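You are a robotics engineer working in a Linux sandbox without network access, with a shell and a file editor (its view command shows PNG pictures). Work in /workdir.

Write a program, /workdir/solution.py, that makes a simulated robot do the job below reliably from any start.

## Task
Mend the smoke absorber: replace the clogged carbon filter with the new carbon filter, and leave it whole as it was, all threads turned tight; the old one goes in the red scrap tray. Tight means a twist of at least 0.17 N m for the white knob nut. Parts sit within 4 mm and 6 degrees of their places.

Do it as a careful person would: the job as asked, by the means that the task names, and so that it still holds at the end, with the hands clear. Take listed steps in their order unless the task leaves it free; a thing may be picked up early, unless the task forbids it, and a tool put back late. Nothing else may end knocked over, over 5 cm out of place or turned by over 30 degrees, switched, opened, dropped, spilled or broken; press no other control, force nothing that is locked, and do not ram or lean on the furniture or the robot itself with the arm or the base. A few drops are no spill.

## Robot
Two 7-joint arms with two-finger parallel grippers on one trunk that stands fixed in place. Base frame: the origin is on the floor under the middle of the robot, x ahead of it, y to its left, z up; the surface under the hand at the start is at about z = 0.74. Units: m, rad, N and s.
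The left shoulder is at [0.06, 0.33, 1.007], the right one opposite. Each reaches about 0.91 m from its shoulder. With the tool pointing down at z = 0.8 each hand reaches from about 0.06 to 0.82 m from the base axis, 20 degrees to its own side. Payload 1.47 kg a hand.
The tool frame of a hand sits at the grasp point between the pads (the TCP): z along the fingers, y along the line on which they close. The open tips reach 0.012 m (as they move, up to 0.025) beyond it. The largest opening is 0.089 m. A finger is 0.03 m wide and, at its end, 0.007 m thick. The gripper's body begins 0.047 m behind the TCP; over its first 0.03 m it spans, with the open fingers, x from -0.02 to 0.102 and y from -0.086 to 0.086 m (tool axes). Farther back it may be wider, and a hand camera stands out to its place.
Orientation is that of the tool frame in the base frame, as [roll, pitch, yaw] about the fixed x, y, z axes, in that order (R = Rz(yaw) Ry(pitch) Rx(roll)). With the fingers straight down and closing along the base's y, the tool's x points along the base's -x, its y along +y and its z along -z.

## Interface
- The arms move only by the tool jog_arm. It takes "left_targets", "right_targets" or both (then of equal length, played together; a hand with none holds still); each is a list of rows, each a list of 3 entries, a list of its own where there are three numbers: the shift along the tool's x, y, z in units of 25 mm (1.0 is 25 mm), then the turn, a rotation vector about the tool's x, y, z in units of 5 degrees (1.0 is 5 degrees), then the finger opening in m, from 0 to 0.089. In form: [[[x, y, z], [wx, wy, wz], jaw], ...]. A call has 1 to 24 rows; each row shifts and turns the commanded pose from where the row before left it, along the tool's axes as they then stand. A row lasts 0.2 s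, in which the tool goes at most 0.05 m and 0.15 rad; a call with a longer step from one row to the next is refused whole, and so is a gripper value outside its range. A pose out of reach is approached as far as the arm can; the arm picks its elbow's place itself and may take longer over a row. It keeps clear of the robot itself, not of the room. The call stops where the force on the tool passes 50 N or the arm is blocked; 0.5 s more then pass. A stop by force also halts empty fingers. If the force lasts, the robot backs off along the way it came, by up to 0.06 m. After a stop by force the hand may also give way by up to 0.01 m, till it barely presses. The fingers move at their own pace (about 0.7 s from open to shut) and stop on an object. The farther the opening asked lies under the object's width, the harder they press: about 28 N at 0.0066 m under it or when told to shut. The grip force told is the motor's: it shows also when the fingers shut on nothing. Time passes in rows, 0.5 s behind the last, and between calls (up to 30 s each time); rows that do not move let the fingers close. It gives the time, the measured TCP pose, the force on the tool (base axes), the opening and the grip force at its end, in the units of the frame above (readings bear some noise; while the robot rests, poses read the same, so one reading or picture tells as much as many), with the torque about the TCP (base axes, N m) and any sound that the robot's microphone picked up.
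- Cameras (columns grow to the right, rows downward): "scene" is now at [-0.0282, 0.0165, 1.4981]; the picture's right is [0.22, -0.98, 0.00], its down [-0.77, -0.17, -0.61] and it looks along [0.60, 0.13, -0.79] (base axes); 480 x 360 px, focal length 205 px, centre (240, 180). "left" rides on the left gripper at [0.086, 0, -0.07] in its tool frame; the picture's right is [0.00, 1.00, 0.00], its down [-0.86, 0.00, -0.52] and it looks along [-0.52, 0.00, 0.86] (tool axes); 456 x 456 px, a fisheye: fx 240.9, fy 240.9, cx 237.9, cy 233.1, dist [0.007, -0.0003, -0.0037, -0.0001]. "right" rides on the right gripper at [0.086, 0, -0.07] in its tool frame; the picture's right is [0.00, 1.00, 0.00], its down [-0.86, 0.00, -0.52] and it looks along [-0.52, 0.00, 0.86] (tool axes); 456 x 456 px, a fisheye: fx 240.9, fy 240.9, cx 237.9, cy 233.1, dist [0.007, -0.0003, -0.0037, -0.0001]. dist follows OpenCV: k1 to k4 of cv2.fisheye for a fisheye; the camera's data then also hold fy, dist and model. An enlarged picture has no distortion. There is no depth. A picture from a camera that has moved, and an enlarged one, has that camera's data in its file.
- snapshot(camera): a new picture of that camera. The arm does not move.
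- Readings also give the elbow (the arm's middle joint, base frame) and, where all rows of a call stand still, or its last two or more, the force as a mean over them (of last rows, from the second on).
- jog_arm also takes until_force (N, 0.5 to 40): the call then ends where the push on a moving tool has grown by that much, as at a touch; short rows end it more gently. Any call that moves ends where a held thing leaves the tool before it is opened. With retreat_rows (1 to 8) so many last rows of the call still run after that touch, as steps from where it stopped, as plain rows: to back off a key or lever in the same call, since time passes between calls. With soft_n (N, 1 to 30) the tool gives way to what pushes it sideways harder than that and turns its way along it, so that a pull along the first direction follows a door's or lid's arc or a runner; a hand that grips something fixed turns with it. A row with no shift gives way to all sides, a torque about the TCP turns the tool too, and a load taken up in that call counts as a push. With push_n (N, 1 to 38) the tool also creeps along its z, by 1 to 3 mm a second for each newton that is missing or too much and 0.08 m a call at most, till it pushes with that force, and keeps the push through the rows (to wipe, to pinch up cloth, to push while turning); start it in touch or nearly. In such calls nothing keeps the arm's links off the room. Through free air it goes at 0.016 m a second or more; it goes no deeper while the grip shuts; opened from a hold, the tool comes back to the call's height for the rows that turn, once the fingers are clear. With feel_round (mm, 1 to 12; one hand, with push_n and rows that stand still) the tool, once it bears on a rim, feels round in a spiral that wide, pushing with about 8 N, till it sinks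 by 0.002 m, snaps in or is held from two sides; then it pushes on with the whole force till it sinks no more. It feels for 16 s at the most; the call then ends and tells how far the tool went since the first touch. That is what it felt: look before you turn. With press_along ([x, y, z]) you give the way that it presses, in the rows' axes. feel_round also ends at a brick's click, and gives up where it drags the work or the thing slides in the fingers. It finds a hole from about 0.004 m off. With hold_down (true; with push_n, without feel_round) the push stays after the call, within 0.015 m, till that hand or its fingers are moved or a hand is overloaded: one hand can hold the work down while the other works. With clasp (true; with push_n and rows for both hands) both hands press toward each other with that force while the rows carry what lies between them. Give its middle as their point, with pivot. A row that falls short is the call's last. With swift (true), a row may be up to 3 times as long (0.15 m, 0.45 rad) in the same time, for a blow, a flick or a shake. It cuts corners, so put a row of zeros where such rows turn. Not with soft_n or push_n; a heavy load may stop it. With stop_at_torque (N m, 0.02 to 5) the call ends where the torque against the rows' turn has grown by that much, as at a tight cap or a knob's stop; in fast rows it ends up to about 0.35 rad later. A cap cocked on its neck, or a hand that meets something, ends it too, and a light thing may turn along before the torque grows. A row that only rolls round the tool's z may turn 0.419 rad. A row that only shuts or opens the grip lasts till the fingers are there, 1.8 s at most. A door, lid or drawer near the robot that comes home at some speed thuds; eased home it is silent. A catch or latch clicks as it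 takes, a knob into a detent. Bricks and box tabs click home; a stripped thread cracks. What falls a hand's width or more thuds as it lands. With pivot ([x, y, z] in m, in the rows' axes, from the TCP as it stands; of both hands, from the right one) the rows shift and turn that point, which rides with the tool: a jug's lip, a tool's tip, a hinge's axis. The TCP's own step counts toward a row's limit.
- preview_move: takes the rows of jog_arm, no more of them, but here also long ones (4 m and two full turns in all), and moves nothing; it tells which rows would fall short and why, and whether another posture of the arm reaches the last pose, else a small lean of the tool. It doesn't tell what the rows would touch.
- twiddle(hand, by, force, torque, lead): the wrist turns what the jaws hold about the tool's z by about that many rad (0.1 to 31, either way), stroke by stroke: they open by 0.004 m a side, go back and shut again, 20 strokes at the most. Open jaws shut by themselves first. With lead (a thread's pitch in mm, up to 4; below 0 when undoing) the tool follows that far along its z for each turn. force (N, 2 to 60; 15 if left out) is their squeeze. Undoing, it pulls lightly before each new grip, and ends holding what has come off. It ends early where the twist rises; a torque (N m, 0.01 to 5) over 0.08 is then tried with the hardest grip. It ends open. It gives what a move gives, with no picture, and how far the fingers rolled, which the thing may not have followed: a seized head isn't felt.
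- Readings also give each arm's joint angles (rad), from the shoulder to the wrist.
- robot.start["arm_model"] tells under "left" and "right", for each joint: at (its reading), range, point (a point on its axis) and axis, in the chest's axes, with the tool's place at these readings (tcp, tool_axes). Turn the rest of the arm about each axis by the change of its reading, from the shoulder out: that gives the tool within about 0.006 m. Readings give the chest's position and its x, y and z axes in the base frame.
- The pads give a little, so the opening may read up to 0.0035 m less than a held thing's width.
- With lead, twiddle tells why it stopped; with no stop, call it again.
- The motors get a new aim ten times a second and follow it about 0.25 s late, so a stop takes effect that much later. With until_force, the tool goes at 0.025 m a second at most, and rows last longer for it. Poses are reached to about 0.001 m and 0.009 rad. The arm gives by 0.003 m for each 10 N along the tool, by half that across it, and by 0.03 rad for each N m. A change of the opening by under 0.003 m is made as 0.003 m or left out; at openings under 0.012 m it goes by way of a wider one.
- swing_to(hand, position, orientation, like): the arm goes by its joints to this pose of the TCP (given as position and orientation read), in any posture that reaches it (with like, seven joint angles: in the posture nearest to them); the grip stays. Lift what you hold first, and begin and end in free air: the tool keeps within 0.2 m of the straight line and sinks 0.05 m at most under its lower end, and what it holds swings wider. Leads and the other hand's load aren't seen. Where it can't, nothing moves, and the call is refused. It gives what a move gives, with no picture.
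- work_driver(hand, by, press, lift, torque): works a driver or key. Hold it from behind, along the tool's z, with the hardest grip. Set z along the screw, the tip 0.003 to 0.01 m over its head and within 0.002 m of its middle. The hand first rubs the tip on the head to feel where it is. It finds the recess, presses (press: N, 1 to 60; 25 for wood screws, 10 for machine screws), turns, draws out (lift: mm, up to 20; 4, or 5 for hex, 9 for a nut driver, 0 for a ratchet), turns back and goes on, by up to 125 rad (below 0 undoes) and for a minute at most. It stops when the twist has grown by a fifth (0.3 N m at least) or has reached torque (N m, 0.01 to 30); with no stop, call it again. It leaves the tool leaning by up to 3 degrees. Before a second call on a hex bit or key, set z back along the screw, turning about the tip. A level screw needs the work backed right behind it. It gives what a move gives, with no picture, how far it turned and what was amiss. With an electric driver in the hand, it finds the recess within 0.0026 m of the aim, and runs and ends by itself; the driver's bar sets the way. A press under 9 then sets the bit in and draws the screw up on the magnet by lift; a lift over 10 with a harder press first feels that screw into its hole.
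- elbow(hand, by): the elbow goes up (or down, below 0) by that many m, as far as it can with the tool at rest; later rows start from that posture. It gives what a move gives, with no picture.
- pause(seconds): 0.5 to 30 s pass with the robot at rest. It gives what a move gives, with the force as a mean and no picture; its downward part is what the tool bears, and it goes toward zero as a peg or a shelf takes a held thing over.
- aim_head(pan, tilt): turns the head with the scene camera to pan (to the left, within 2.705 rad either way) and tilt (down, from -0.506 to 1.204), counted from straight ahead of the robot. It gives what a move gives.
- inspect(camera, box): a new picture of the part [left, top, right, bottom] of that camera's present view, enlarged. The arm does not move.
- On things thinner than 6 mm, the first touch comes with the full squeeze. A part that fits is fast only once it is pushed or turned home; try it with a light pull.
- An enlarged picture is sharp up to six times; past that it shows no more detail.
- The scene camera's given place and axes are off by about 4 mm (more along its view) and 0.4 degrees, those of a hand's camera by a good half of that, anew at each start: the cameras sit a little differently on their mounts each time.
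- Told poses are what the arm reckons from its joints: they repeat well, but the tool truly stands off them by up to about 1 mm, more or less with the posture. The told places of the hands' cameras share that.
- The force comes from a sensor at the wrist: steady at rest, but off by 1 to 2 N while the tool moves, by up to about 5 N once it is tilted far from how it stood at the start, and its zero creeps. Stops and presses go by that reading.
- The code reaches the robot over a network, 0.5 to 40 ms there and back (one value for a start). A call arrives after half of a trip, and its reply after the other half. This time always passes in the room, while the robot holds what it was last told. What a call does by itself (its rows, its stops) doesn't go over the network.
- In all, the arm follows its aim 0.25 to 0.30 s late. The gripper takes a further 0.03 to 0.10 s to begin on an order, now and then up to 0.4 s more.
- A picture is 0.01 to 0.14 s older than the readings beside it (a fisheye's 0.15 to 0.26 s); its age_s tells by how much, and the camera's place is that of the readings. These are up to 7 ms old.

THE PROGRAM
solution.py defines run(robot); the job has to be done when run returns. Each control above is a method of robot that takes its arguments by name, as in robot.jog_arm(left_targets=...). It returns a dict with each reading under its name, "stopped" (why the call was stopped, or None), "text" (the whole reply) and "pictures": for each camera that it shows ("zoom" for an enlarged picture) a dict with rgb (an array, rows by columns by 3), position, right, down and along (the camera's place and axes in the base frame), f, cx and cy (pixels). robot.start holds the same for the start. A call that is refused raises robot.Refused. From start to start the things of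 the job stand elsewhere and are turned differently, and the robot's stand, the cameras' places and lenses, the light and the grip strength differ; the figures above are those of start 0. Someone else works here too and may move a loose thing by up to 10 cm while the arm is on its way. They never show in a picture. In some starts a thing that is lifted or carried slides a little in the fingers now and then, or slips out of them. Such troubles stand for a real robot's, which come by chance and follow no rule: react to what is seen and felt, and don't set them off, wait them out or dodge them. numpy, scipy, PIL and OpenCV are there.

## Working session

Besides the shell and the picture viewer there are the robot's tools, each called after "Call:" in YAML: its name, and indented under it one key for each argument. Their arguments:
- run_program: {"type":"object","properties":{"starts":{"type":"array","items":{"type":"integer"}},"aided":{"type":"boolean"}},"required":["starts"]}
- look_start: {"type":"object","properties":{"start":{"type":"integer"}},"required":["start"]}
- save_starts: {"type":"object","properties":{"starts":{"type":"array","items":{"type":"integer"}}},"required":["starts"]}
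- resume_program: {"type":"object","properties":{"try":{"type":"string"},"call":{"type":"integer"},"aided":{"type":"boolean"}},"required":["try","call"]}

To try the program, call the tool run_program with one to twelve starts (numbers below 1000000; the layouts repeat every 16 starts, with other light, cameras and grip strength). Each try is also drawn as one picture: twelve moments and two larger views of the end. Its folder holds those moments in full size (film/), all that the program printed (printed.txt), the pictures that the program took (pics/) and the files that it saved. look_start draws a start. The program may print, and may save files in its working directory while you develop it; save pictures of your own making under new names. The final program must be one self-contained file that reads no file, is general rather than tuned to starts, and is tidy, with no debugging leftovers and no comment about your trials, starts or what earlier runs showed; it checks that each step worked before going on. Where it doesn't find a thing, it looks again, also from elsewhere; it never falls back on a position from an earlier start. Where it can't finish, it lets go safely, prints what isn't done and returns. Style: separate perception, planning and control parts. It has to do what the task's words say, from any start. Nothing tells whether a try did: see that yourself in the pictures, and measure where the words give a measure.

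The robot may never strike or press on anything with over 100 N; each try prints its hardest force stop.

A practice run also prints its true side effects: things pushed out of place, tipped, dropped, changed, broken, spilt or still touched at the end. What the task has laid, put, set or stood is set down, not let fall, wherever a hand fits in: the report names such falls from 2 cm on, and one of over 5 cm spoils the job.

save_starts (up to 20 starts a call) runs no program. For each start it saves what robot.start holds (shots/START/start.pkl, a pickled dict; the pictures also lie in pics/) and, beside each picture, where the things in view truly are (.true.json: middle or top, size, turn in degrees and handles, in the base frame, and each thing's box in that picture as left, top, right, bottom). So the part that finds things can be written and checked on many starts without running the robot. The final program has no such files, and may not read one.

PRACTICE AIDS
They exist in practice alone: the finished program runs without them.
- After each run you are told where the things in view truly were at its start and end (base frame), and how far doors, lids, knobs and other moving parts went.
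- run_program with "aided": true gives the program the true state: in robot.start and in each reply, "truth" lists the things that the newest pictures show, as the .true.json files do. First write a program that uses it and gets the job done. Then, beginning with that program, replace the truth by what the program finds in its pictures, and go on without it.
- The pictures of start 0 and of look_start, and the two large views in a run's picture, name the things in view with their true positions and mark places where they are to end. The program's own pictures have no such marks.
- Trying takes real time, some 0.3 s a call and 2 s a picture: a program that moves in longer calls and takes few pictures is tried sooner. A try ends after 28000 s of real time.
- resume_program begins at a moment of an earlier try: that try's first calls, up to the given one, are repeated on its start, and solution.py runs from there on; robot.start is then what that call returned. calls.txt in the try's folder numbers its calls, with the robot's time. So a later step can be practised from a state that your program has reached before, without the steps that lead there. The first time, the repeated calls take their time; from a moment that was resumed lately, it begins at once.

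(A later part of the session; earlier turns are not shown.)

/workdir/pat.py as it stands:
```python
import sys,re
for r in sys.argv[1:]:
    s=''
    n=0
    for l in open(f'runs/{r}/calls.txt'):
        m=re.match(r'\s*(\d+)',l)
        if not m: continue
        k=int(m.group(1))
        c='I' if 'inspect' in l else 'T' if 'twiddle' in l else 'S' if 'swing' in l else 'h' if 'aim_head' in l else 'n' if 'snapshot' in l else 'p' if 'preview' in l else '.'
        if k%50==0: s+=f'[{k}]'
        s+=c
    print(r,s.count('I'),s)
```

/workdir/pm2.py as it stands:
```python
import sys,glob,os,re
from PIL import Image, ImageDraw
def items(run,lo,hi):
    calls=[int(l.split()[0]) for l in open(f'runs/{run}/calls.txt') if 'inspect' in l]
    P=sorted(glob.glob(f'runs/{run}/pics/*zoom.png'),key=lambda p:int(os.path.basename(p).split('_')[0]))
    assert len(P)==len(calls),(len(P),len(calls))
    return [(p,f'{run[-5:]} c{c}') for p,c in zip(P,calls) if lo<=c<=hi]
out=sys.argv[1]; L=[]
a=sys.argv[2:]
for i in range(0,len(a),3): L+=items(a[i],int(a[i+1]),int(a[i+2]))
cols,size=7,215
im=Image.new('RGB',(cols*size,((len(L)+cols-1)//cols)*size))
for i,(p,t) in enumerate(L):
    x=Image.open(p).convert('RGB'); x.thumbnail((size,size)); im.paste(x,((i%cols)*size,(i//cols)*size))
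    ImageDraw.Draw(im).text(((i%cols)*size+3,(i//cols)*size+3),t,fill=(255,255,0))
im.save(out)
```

```bash
cd /workdir && python pat.py $(for k in 20012 20013 20014 20015 731904 264817 958202 417339 583660 146061 872446 395183; do echo 054_start$k; done)
```

```text
054_start20012 54 SSh.nISS.IS.ISS.IS.I..........S..I.S.I.I.........[50]..............................I......IS.I.I.......[100]...............................I......ISSSS.IS.ISS[150].IS.I.......I......ISSS..I.......I..I......ISSSS.I[200].......I..I......ISS.I.....SSS.ISSS..I.......I..I.[250]...S..I.SSSS.I.......I..I..I........S..I.I........[300]................TTTT....SS..I.......I..I..I.......[350]......................I......IS.I.......I..I..I...[400].....SSS..I.I........................TTTT....S..I.[450].........S..ISSS
054_start20013 46 SSSSSh.nISS.IS.ISS.ISSSS.IS.ISS.IS.I..........S..[50]I.S.I.I......................................I....[100]..I.SSS.I.I.......................................[150]I......ISSSS..I.......I.......IS.I.......I..I.....[200].IS.I.......I..I......IS.I.......I..I....S..I.S.I.[250]......I..I..I........SSS..I.I.....................[300]...TTTT....SSSS.I.......I..I..I.........S..I.I....[350]....................TTTT....SSSS..I..........S..IS[400]S
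054_start20014 53 SSSSSh.nISS.IS.ISS.IS.I.......S..IS.ISS.IS.IS.ISS[50].ISS.ISS..........S..ISSSS.IS.ISS.I.S.I.I.........[100]..............................I......I.SSSS.I.I...[150]..................................S..I......ISS..I[200]SS.......I......ISSSS..I.......I..I......IS.I.....[250]..I..I......ISSSS.I.......I..I....S..I.SSSS.I.....[300]..I..I..I........S..I.I........................TTT[350]T.....SSSS.IS.......I..I..I..........SSS..I.I.....[400]...................TTTT....S..I..........S..ISS
054_start20015 46 SSSh.nISS.IS.ISS.IS.I..........S..I.S.I.I........[50]..............................I......ISS.I.I......[100]................................I......IS..I......[150].I.......IS.I.......I..I......ISSS.IS.ISS.IS.I....[200]...I..I....S..ISSSS.I.......I..I....S..I.S.I......[250].I..I..I........S..I.I........................TTTT[300]....S..IS.......I..I..I.........S..I.I............[350]............TTTT....S..I..........S..ISS
054_start731904 43 SSh.nISS.IS.ISS.ISS.I..........S..I.S.I.I........[50]..............................I......IS.I.I.......[100]...............................I......IS..I.......[150]I......IS.I.......I..I......IS.I.......I..I......I[200]S.I........I..I.....S..I.S.I.......I..I..I........[250]S.S..I.I........................TTTT....SS..I.....[300]..I..I..I........SSS..I.I........................T[350]TTT....S..I..........S..ISS
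054_start264817 46 SSSSSSh.nISS.IS.ISS.IS.I..........S..ISSSS.IS.ISS[50].I.S.I.I......................................I...[100]...IS.I.I......................................I..[150]....ISSSS.I.......I......ISSSS..I.......I..I......[200]IS.I.......I..I......ISSSS.I.......I..I....S..I.SS[250]SS.I.......I..I..I........SSS..I.I................[300]........TTTT....S..I.......I..I..I........SSS..I.I[350]........................TTTT....SSSS.I...........S[400]..ISS
054_start958202 78 SSSSSh.nISS.IS.ISS.IS.ISS..........S..ISSSS.IS.IS[50]S.I.S.I.I......................................I..[100]....I.SSSS.I.I....................................[150]...I......ISSSS..I......SSSS..IS.ISS.IS.IS.ISS.ISS[200]SS..IS.ISS.IS........I.......ISSSS.I........I..I..[250].....ISSS.I.......I..I......ISS.I.......I..I....S.[300].I.S.I.......I..I..I........SSS..I.I..............[350]..........TTTT.....SSSS.IS.....S..IS.IS.ISS.ISSS.I[400]S.ISS.IS.IS.ISS.IS.IS.ISS.IS.......S......SSSS..IS[450].ISS.IS.IS.ISS.IS.I.......I......ISSSS..IS.......I[500]..I..I........S..I.I........................TTTT..[550]..SS..ISS..........S..ISS
054_start417339 43 SSSSSSh.nISS.IS.ISS.IS.I..........S..I.S.I.I.....[50].................................I......IS.I.I....[100]..................................I......IS..I....[150]...I......IS.I.......I..I......IS.I.......I..I....[200]..IS.I.......I..I....S..I.S.I.......I..I..I.......[250].S..I.I........................TTTT....SS..I......[300].I..I..I........SSS..I.I........................TT[350]TT....S..I..........S..ISS
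054_start583660 46 SSSSh.nISS.IS.ISS.IS.I...........S..I.S.I.I......[50].................................I......IS.I.I....[100]..................................I......IS..I....[150]...I......IS.I.......I..I......ISSSS.IS.ISS.ISS.I.[200]......I..I......ISSSS.I.......I..I....S..I.S.I....[250]...I..I..I........S..I.I........................TT[300]TT....SS..IS.......I..I..I........SSS..I.I........[350]................TTTT....S..I..........S..ISSS
054_start146061 46 SSSSSSh.nISS.IS.ISS.IS.I..........S..I.S.I.I.....[50].................................I......ISSSS.IS.I[100]SS.I.S.I.I.......................................I[150]......ISSSS..I.......I......ISSSS..ISS.......I..I.[200].....IS.I.......I..I......ISSSS.I.......I..I....S.[250].I.S.I.......I..I..I........SSS..I.I..............[300]..........TTTT.....SSSS.I.......I..I..I........S..[350]I.I........................TTTT....SSSS..I........[400]..S..ISS
054_start872446 62 SSSSSSh.nISS.IS.ISS.ISS.I..........S..ISSSS.IS.IS[50]S.I.S.I.I.......................................I.[100].....I.SSSS.I.I...................................[150]...I...S..IS.ISS.IS.IS.ISS.IS.IS.ISS.ISS.......S..[200]...SS..IS.ISS.IS.IS.ISS.IS..I.......I......IS.I...[250]....I..I......ISSS..I.....SS..ISS.I.......I..I....[300]..IS.I.......I..I....S..I.SSSS.I.......I..I..I....[350]......................S..I.I......................[400]..TTTT.....SSSS.I.......I..I..I........S..I.I.....[450]...................TTTT....S..I..........S..ISS
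054_start395183 46 SSSSh.nISS.IS.ISS.IS.I..........S..I.S.I.I.......[50]...............................I......IS.I.I......[100]................................I......IS..I......[150].I......IS.I.......I..I......ISSS.IS.ISS.IS.I.....[200]..I..I....S..ISSSS.I.......I..I.....SSS..I.S.I....[250]...I..I..I........SSS..I.I........................[300]TTTT....SS..ISS.......I..I..I.........S..I.I......[350]..................TTTT....S..I..........S..ISS
```

```bash
cd /workdir && python pm2.py m1.png 054_start958202 160 222 054_start958202 368 490
python pm2.py m2.png 054_start872446 150 240 054_start872446 262 285 054_start872446 338 380
python pm2.py m3.png 054_start20012 205 245 054_start20012 333 405 054_start20014 20 60; sed -n 24,34p runs/054_start20014/calls.txt | tr '\n' ';'; echo; sed -n 150,160p runs/054_start872446/calls.txt | tr '\n' ';'; echo; sed -n 372,382p runs/054_start958202/calls.txt | tr '\n' ';'; echo; sed -n 170,180p runs/054_start958202/calls.txt | tr '\n' ';'
```

```text
24 37.8 s jog_arm;25 38.5 s jog_arm;26 42.0 s jog_arm;27 43.2 s jog_arm;28 44.5 s jog_arm;29 46.3 s jog_arm;30 47.2 s jog_arm;31 49.7 s swing_to;32 51.1 s jog_arm;33 51.8 s jog_arm;34 51.8 s inspect;
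150 275.7 s jog_arm;151 278.9 s jog_arm;152 279.7 s jog_arm;153 279.7 s inspect;154 280.6 s jog_arm;155 284.3 s jog_arm;156 285.8 s jog_arm;157 289.2 s swing_to;158 290.4 s jog_arm;159 291.1 s jog_arm;160 291.2 s inspect;
372 685.0 s swing_to;373 685.8 s jog_arm;374 685.8 s inspect;375 687.2 s swing_to;376 688.1 s jog_arm;377 689.0 s jog_arm;378 694.4 s jog_arm;379 695.6 s jog_arm;380 697.3 s jog_arm;381 698.7 s swing_to;382 699.8 s jog_arm;
170 298.0 s jog_arm;171 298.9 s jog_arm;172 300.7 s jog_arm;173 301.5 s jog_arm;174 303.1 s swing_to;175 304.9 s swing_to;176 307.1 s swing_to;177 308.5 s swing_to;178 310.8 s jog_arm;179 311.6 s jog_arm;180 311.6 s inspect;
```

View /workdir/m1.png

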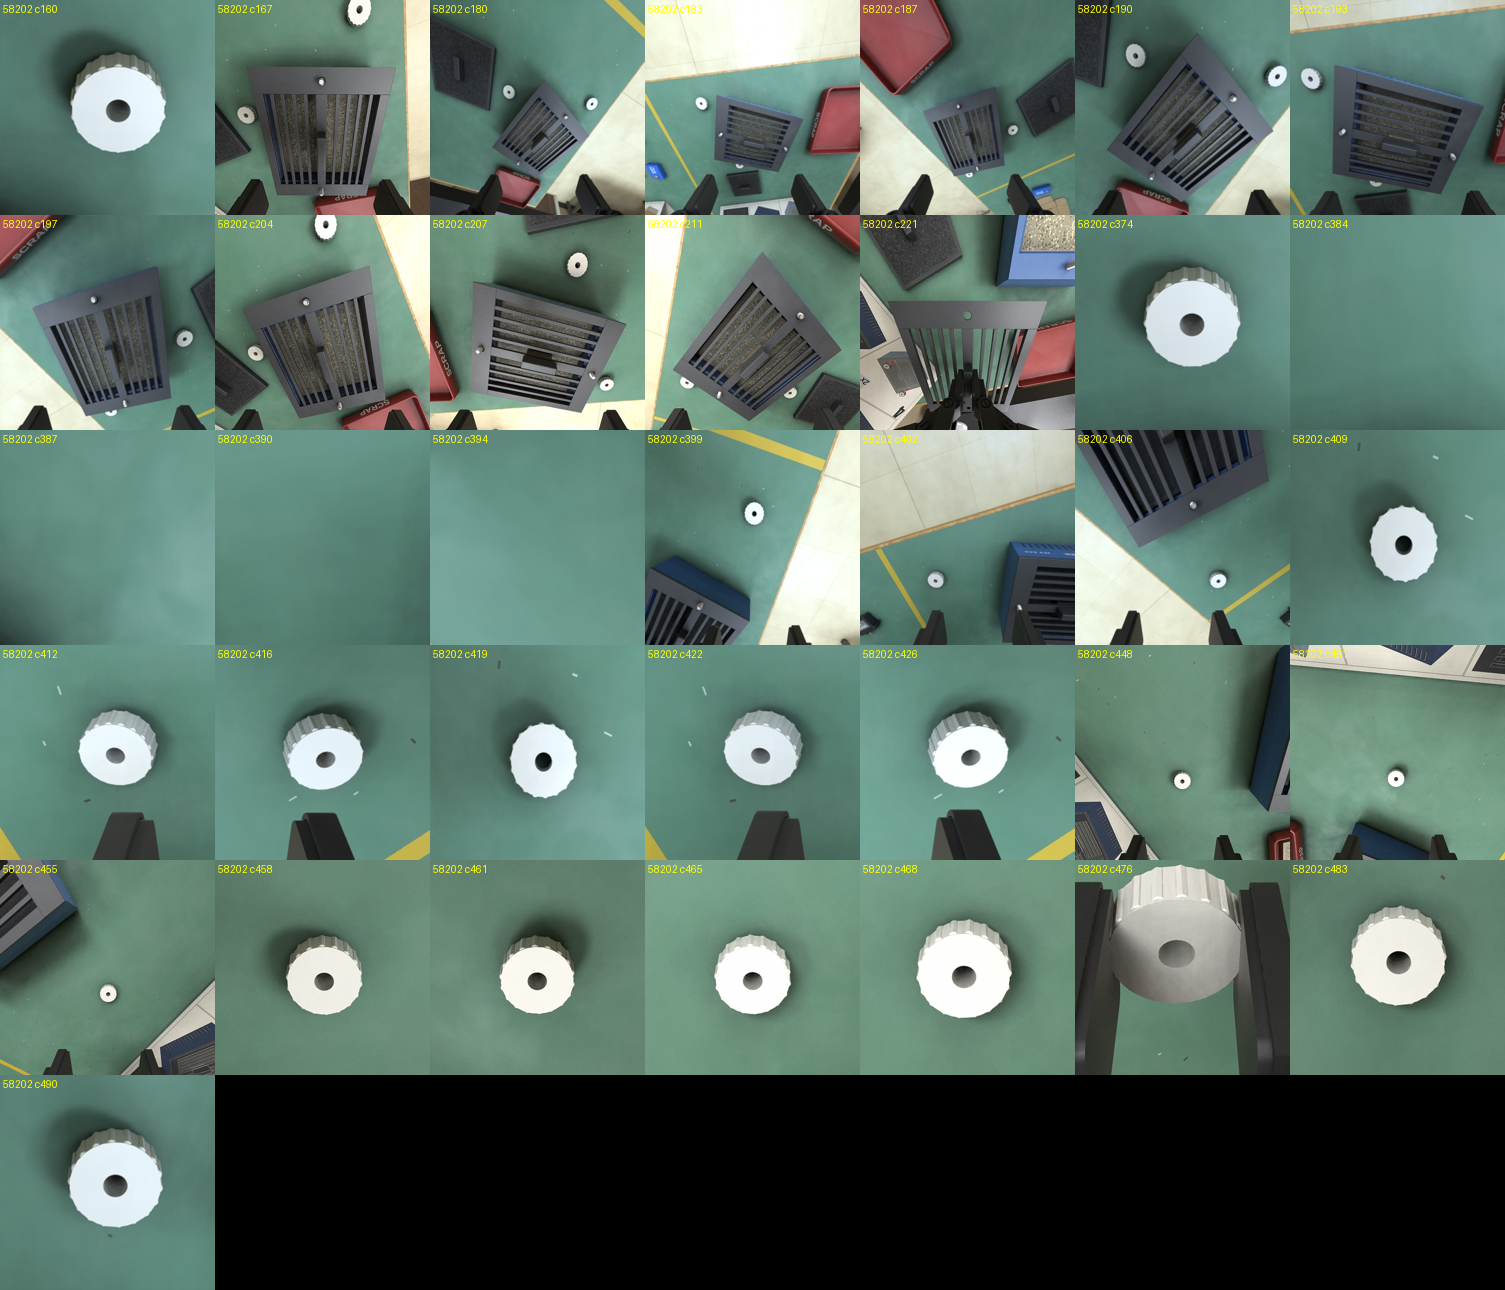

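View /workdir/m2.png

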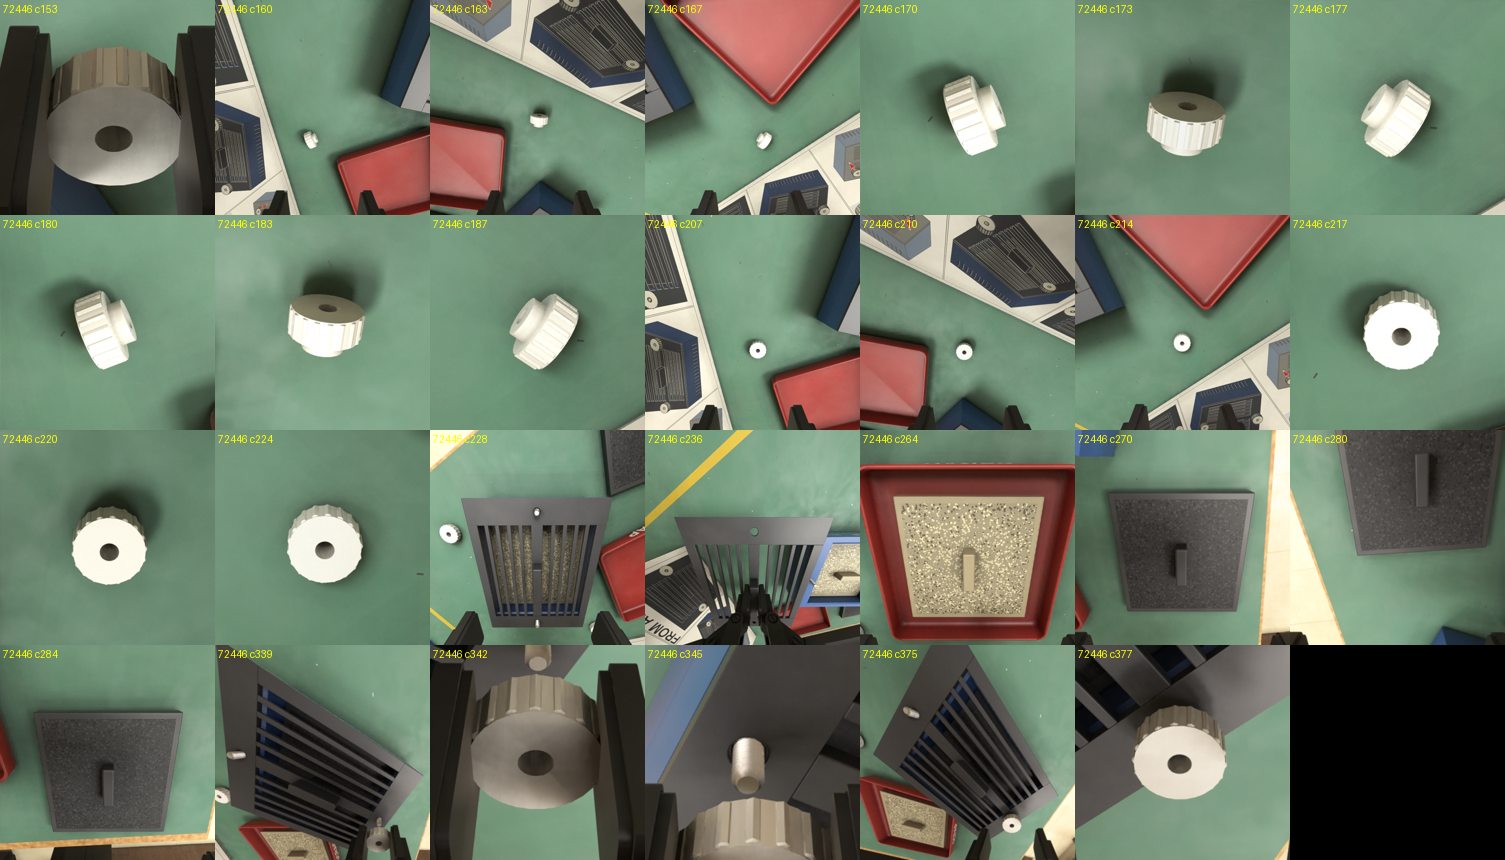

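View /workdir/m3.png

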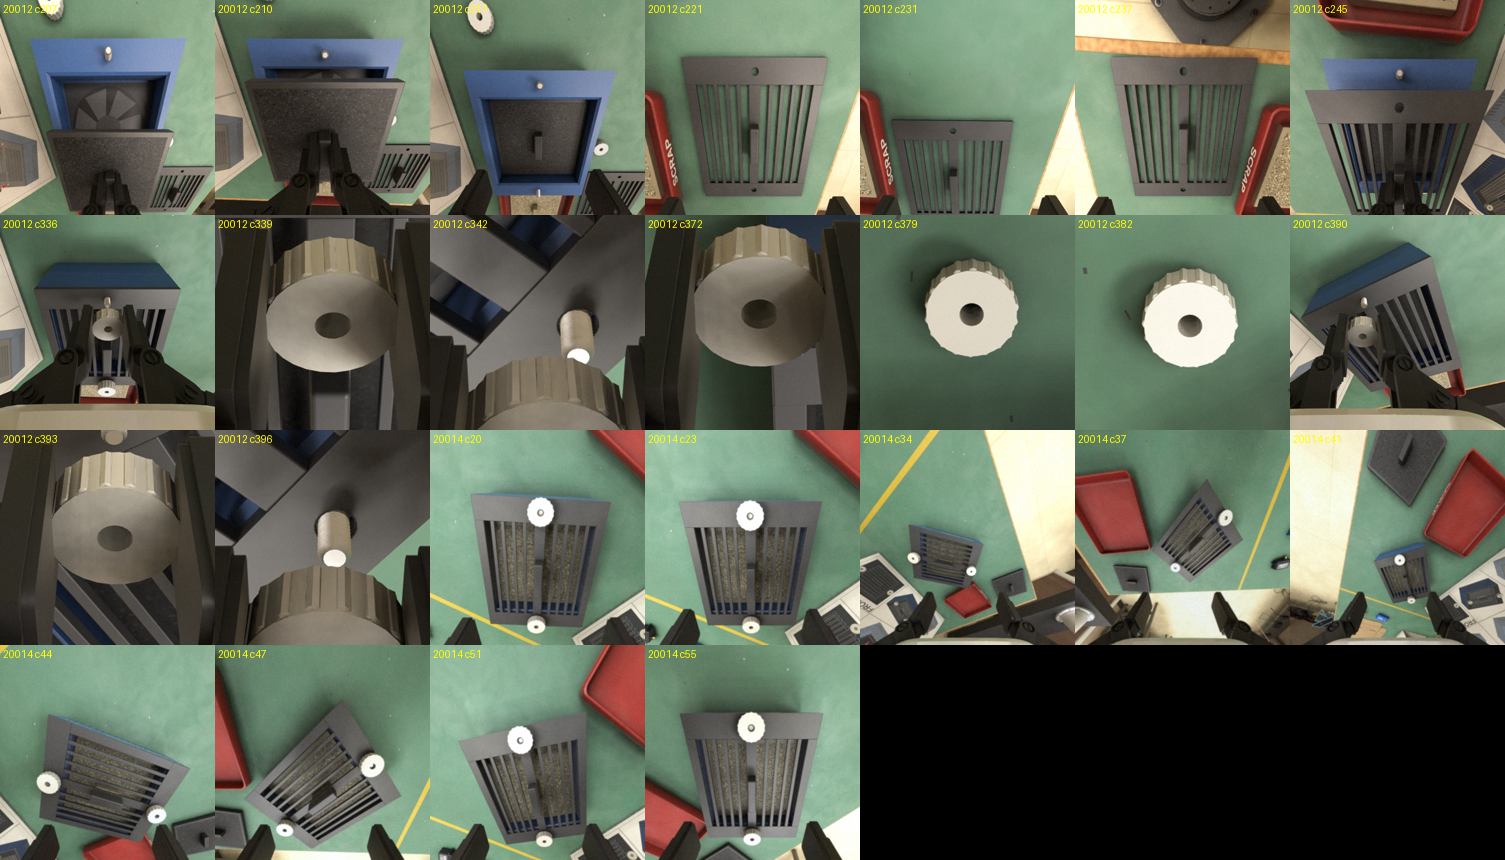

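```bash
cd /workdir && md5sum solution.py runs/054_start20012/solution.py runs/052_start20000/solution.py && grep -c -i -E "truth|pickle|open\(" solution.py; cat runs/052_start*/printed.txt runs/054_start*/printed.txt | sort | uniq -c
```

```text
38622e3e385fca3453e4edc787703684  solution.py
38622e3e385fca3453e4edc787703684  runs/054_start20012/solution.py
38622e3e385fca3453e4edc787703684  runs/052_start20000/solution.py
0
     24 The smoke absorber is mended.
```

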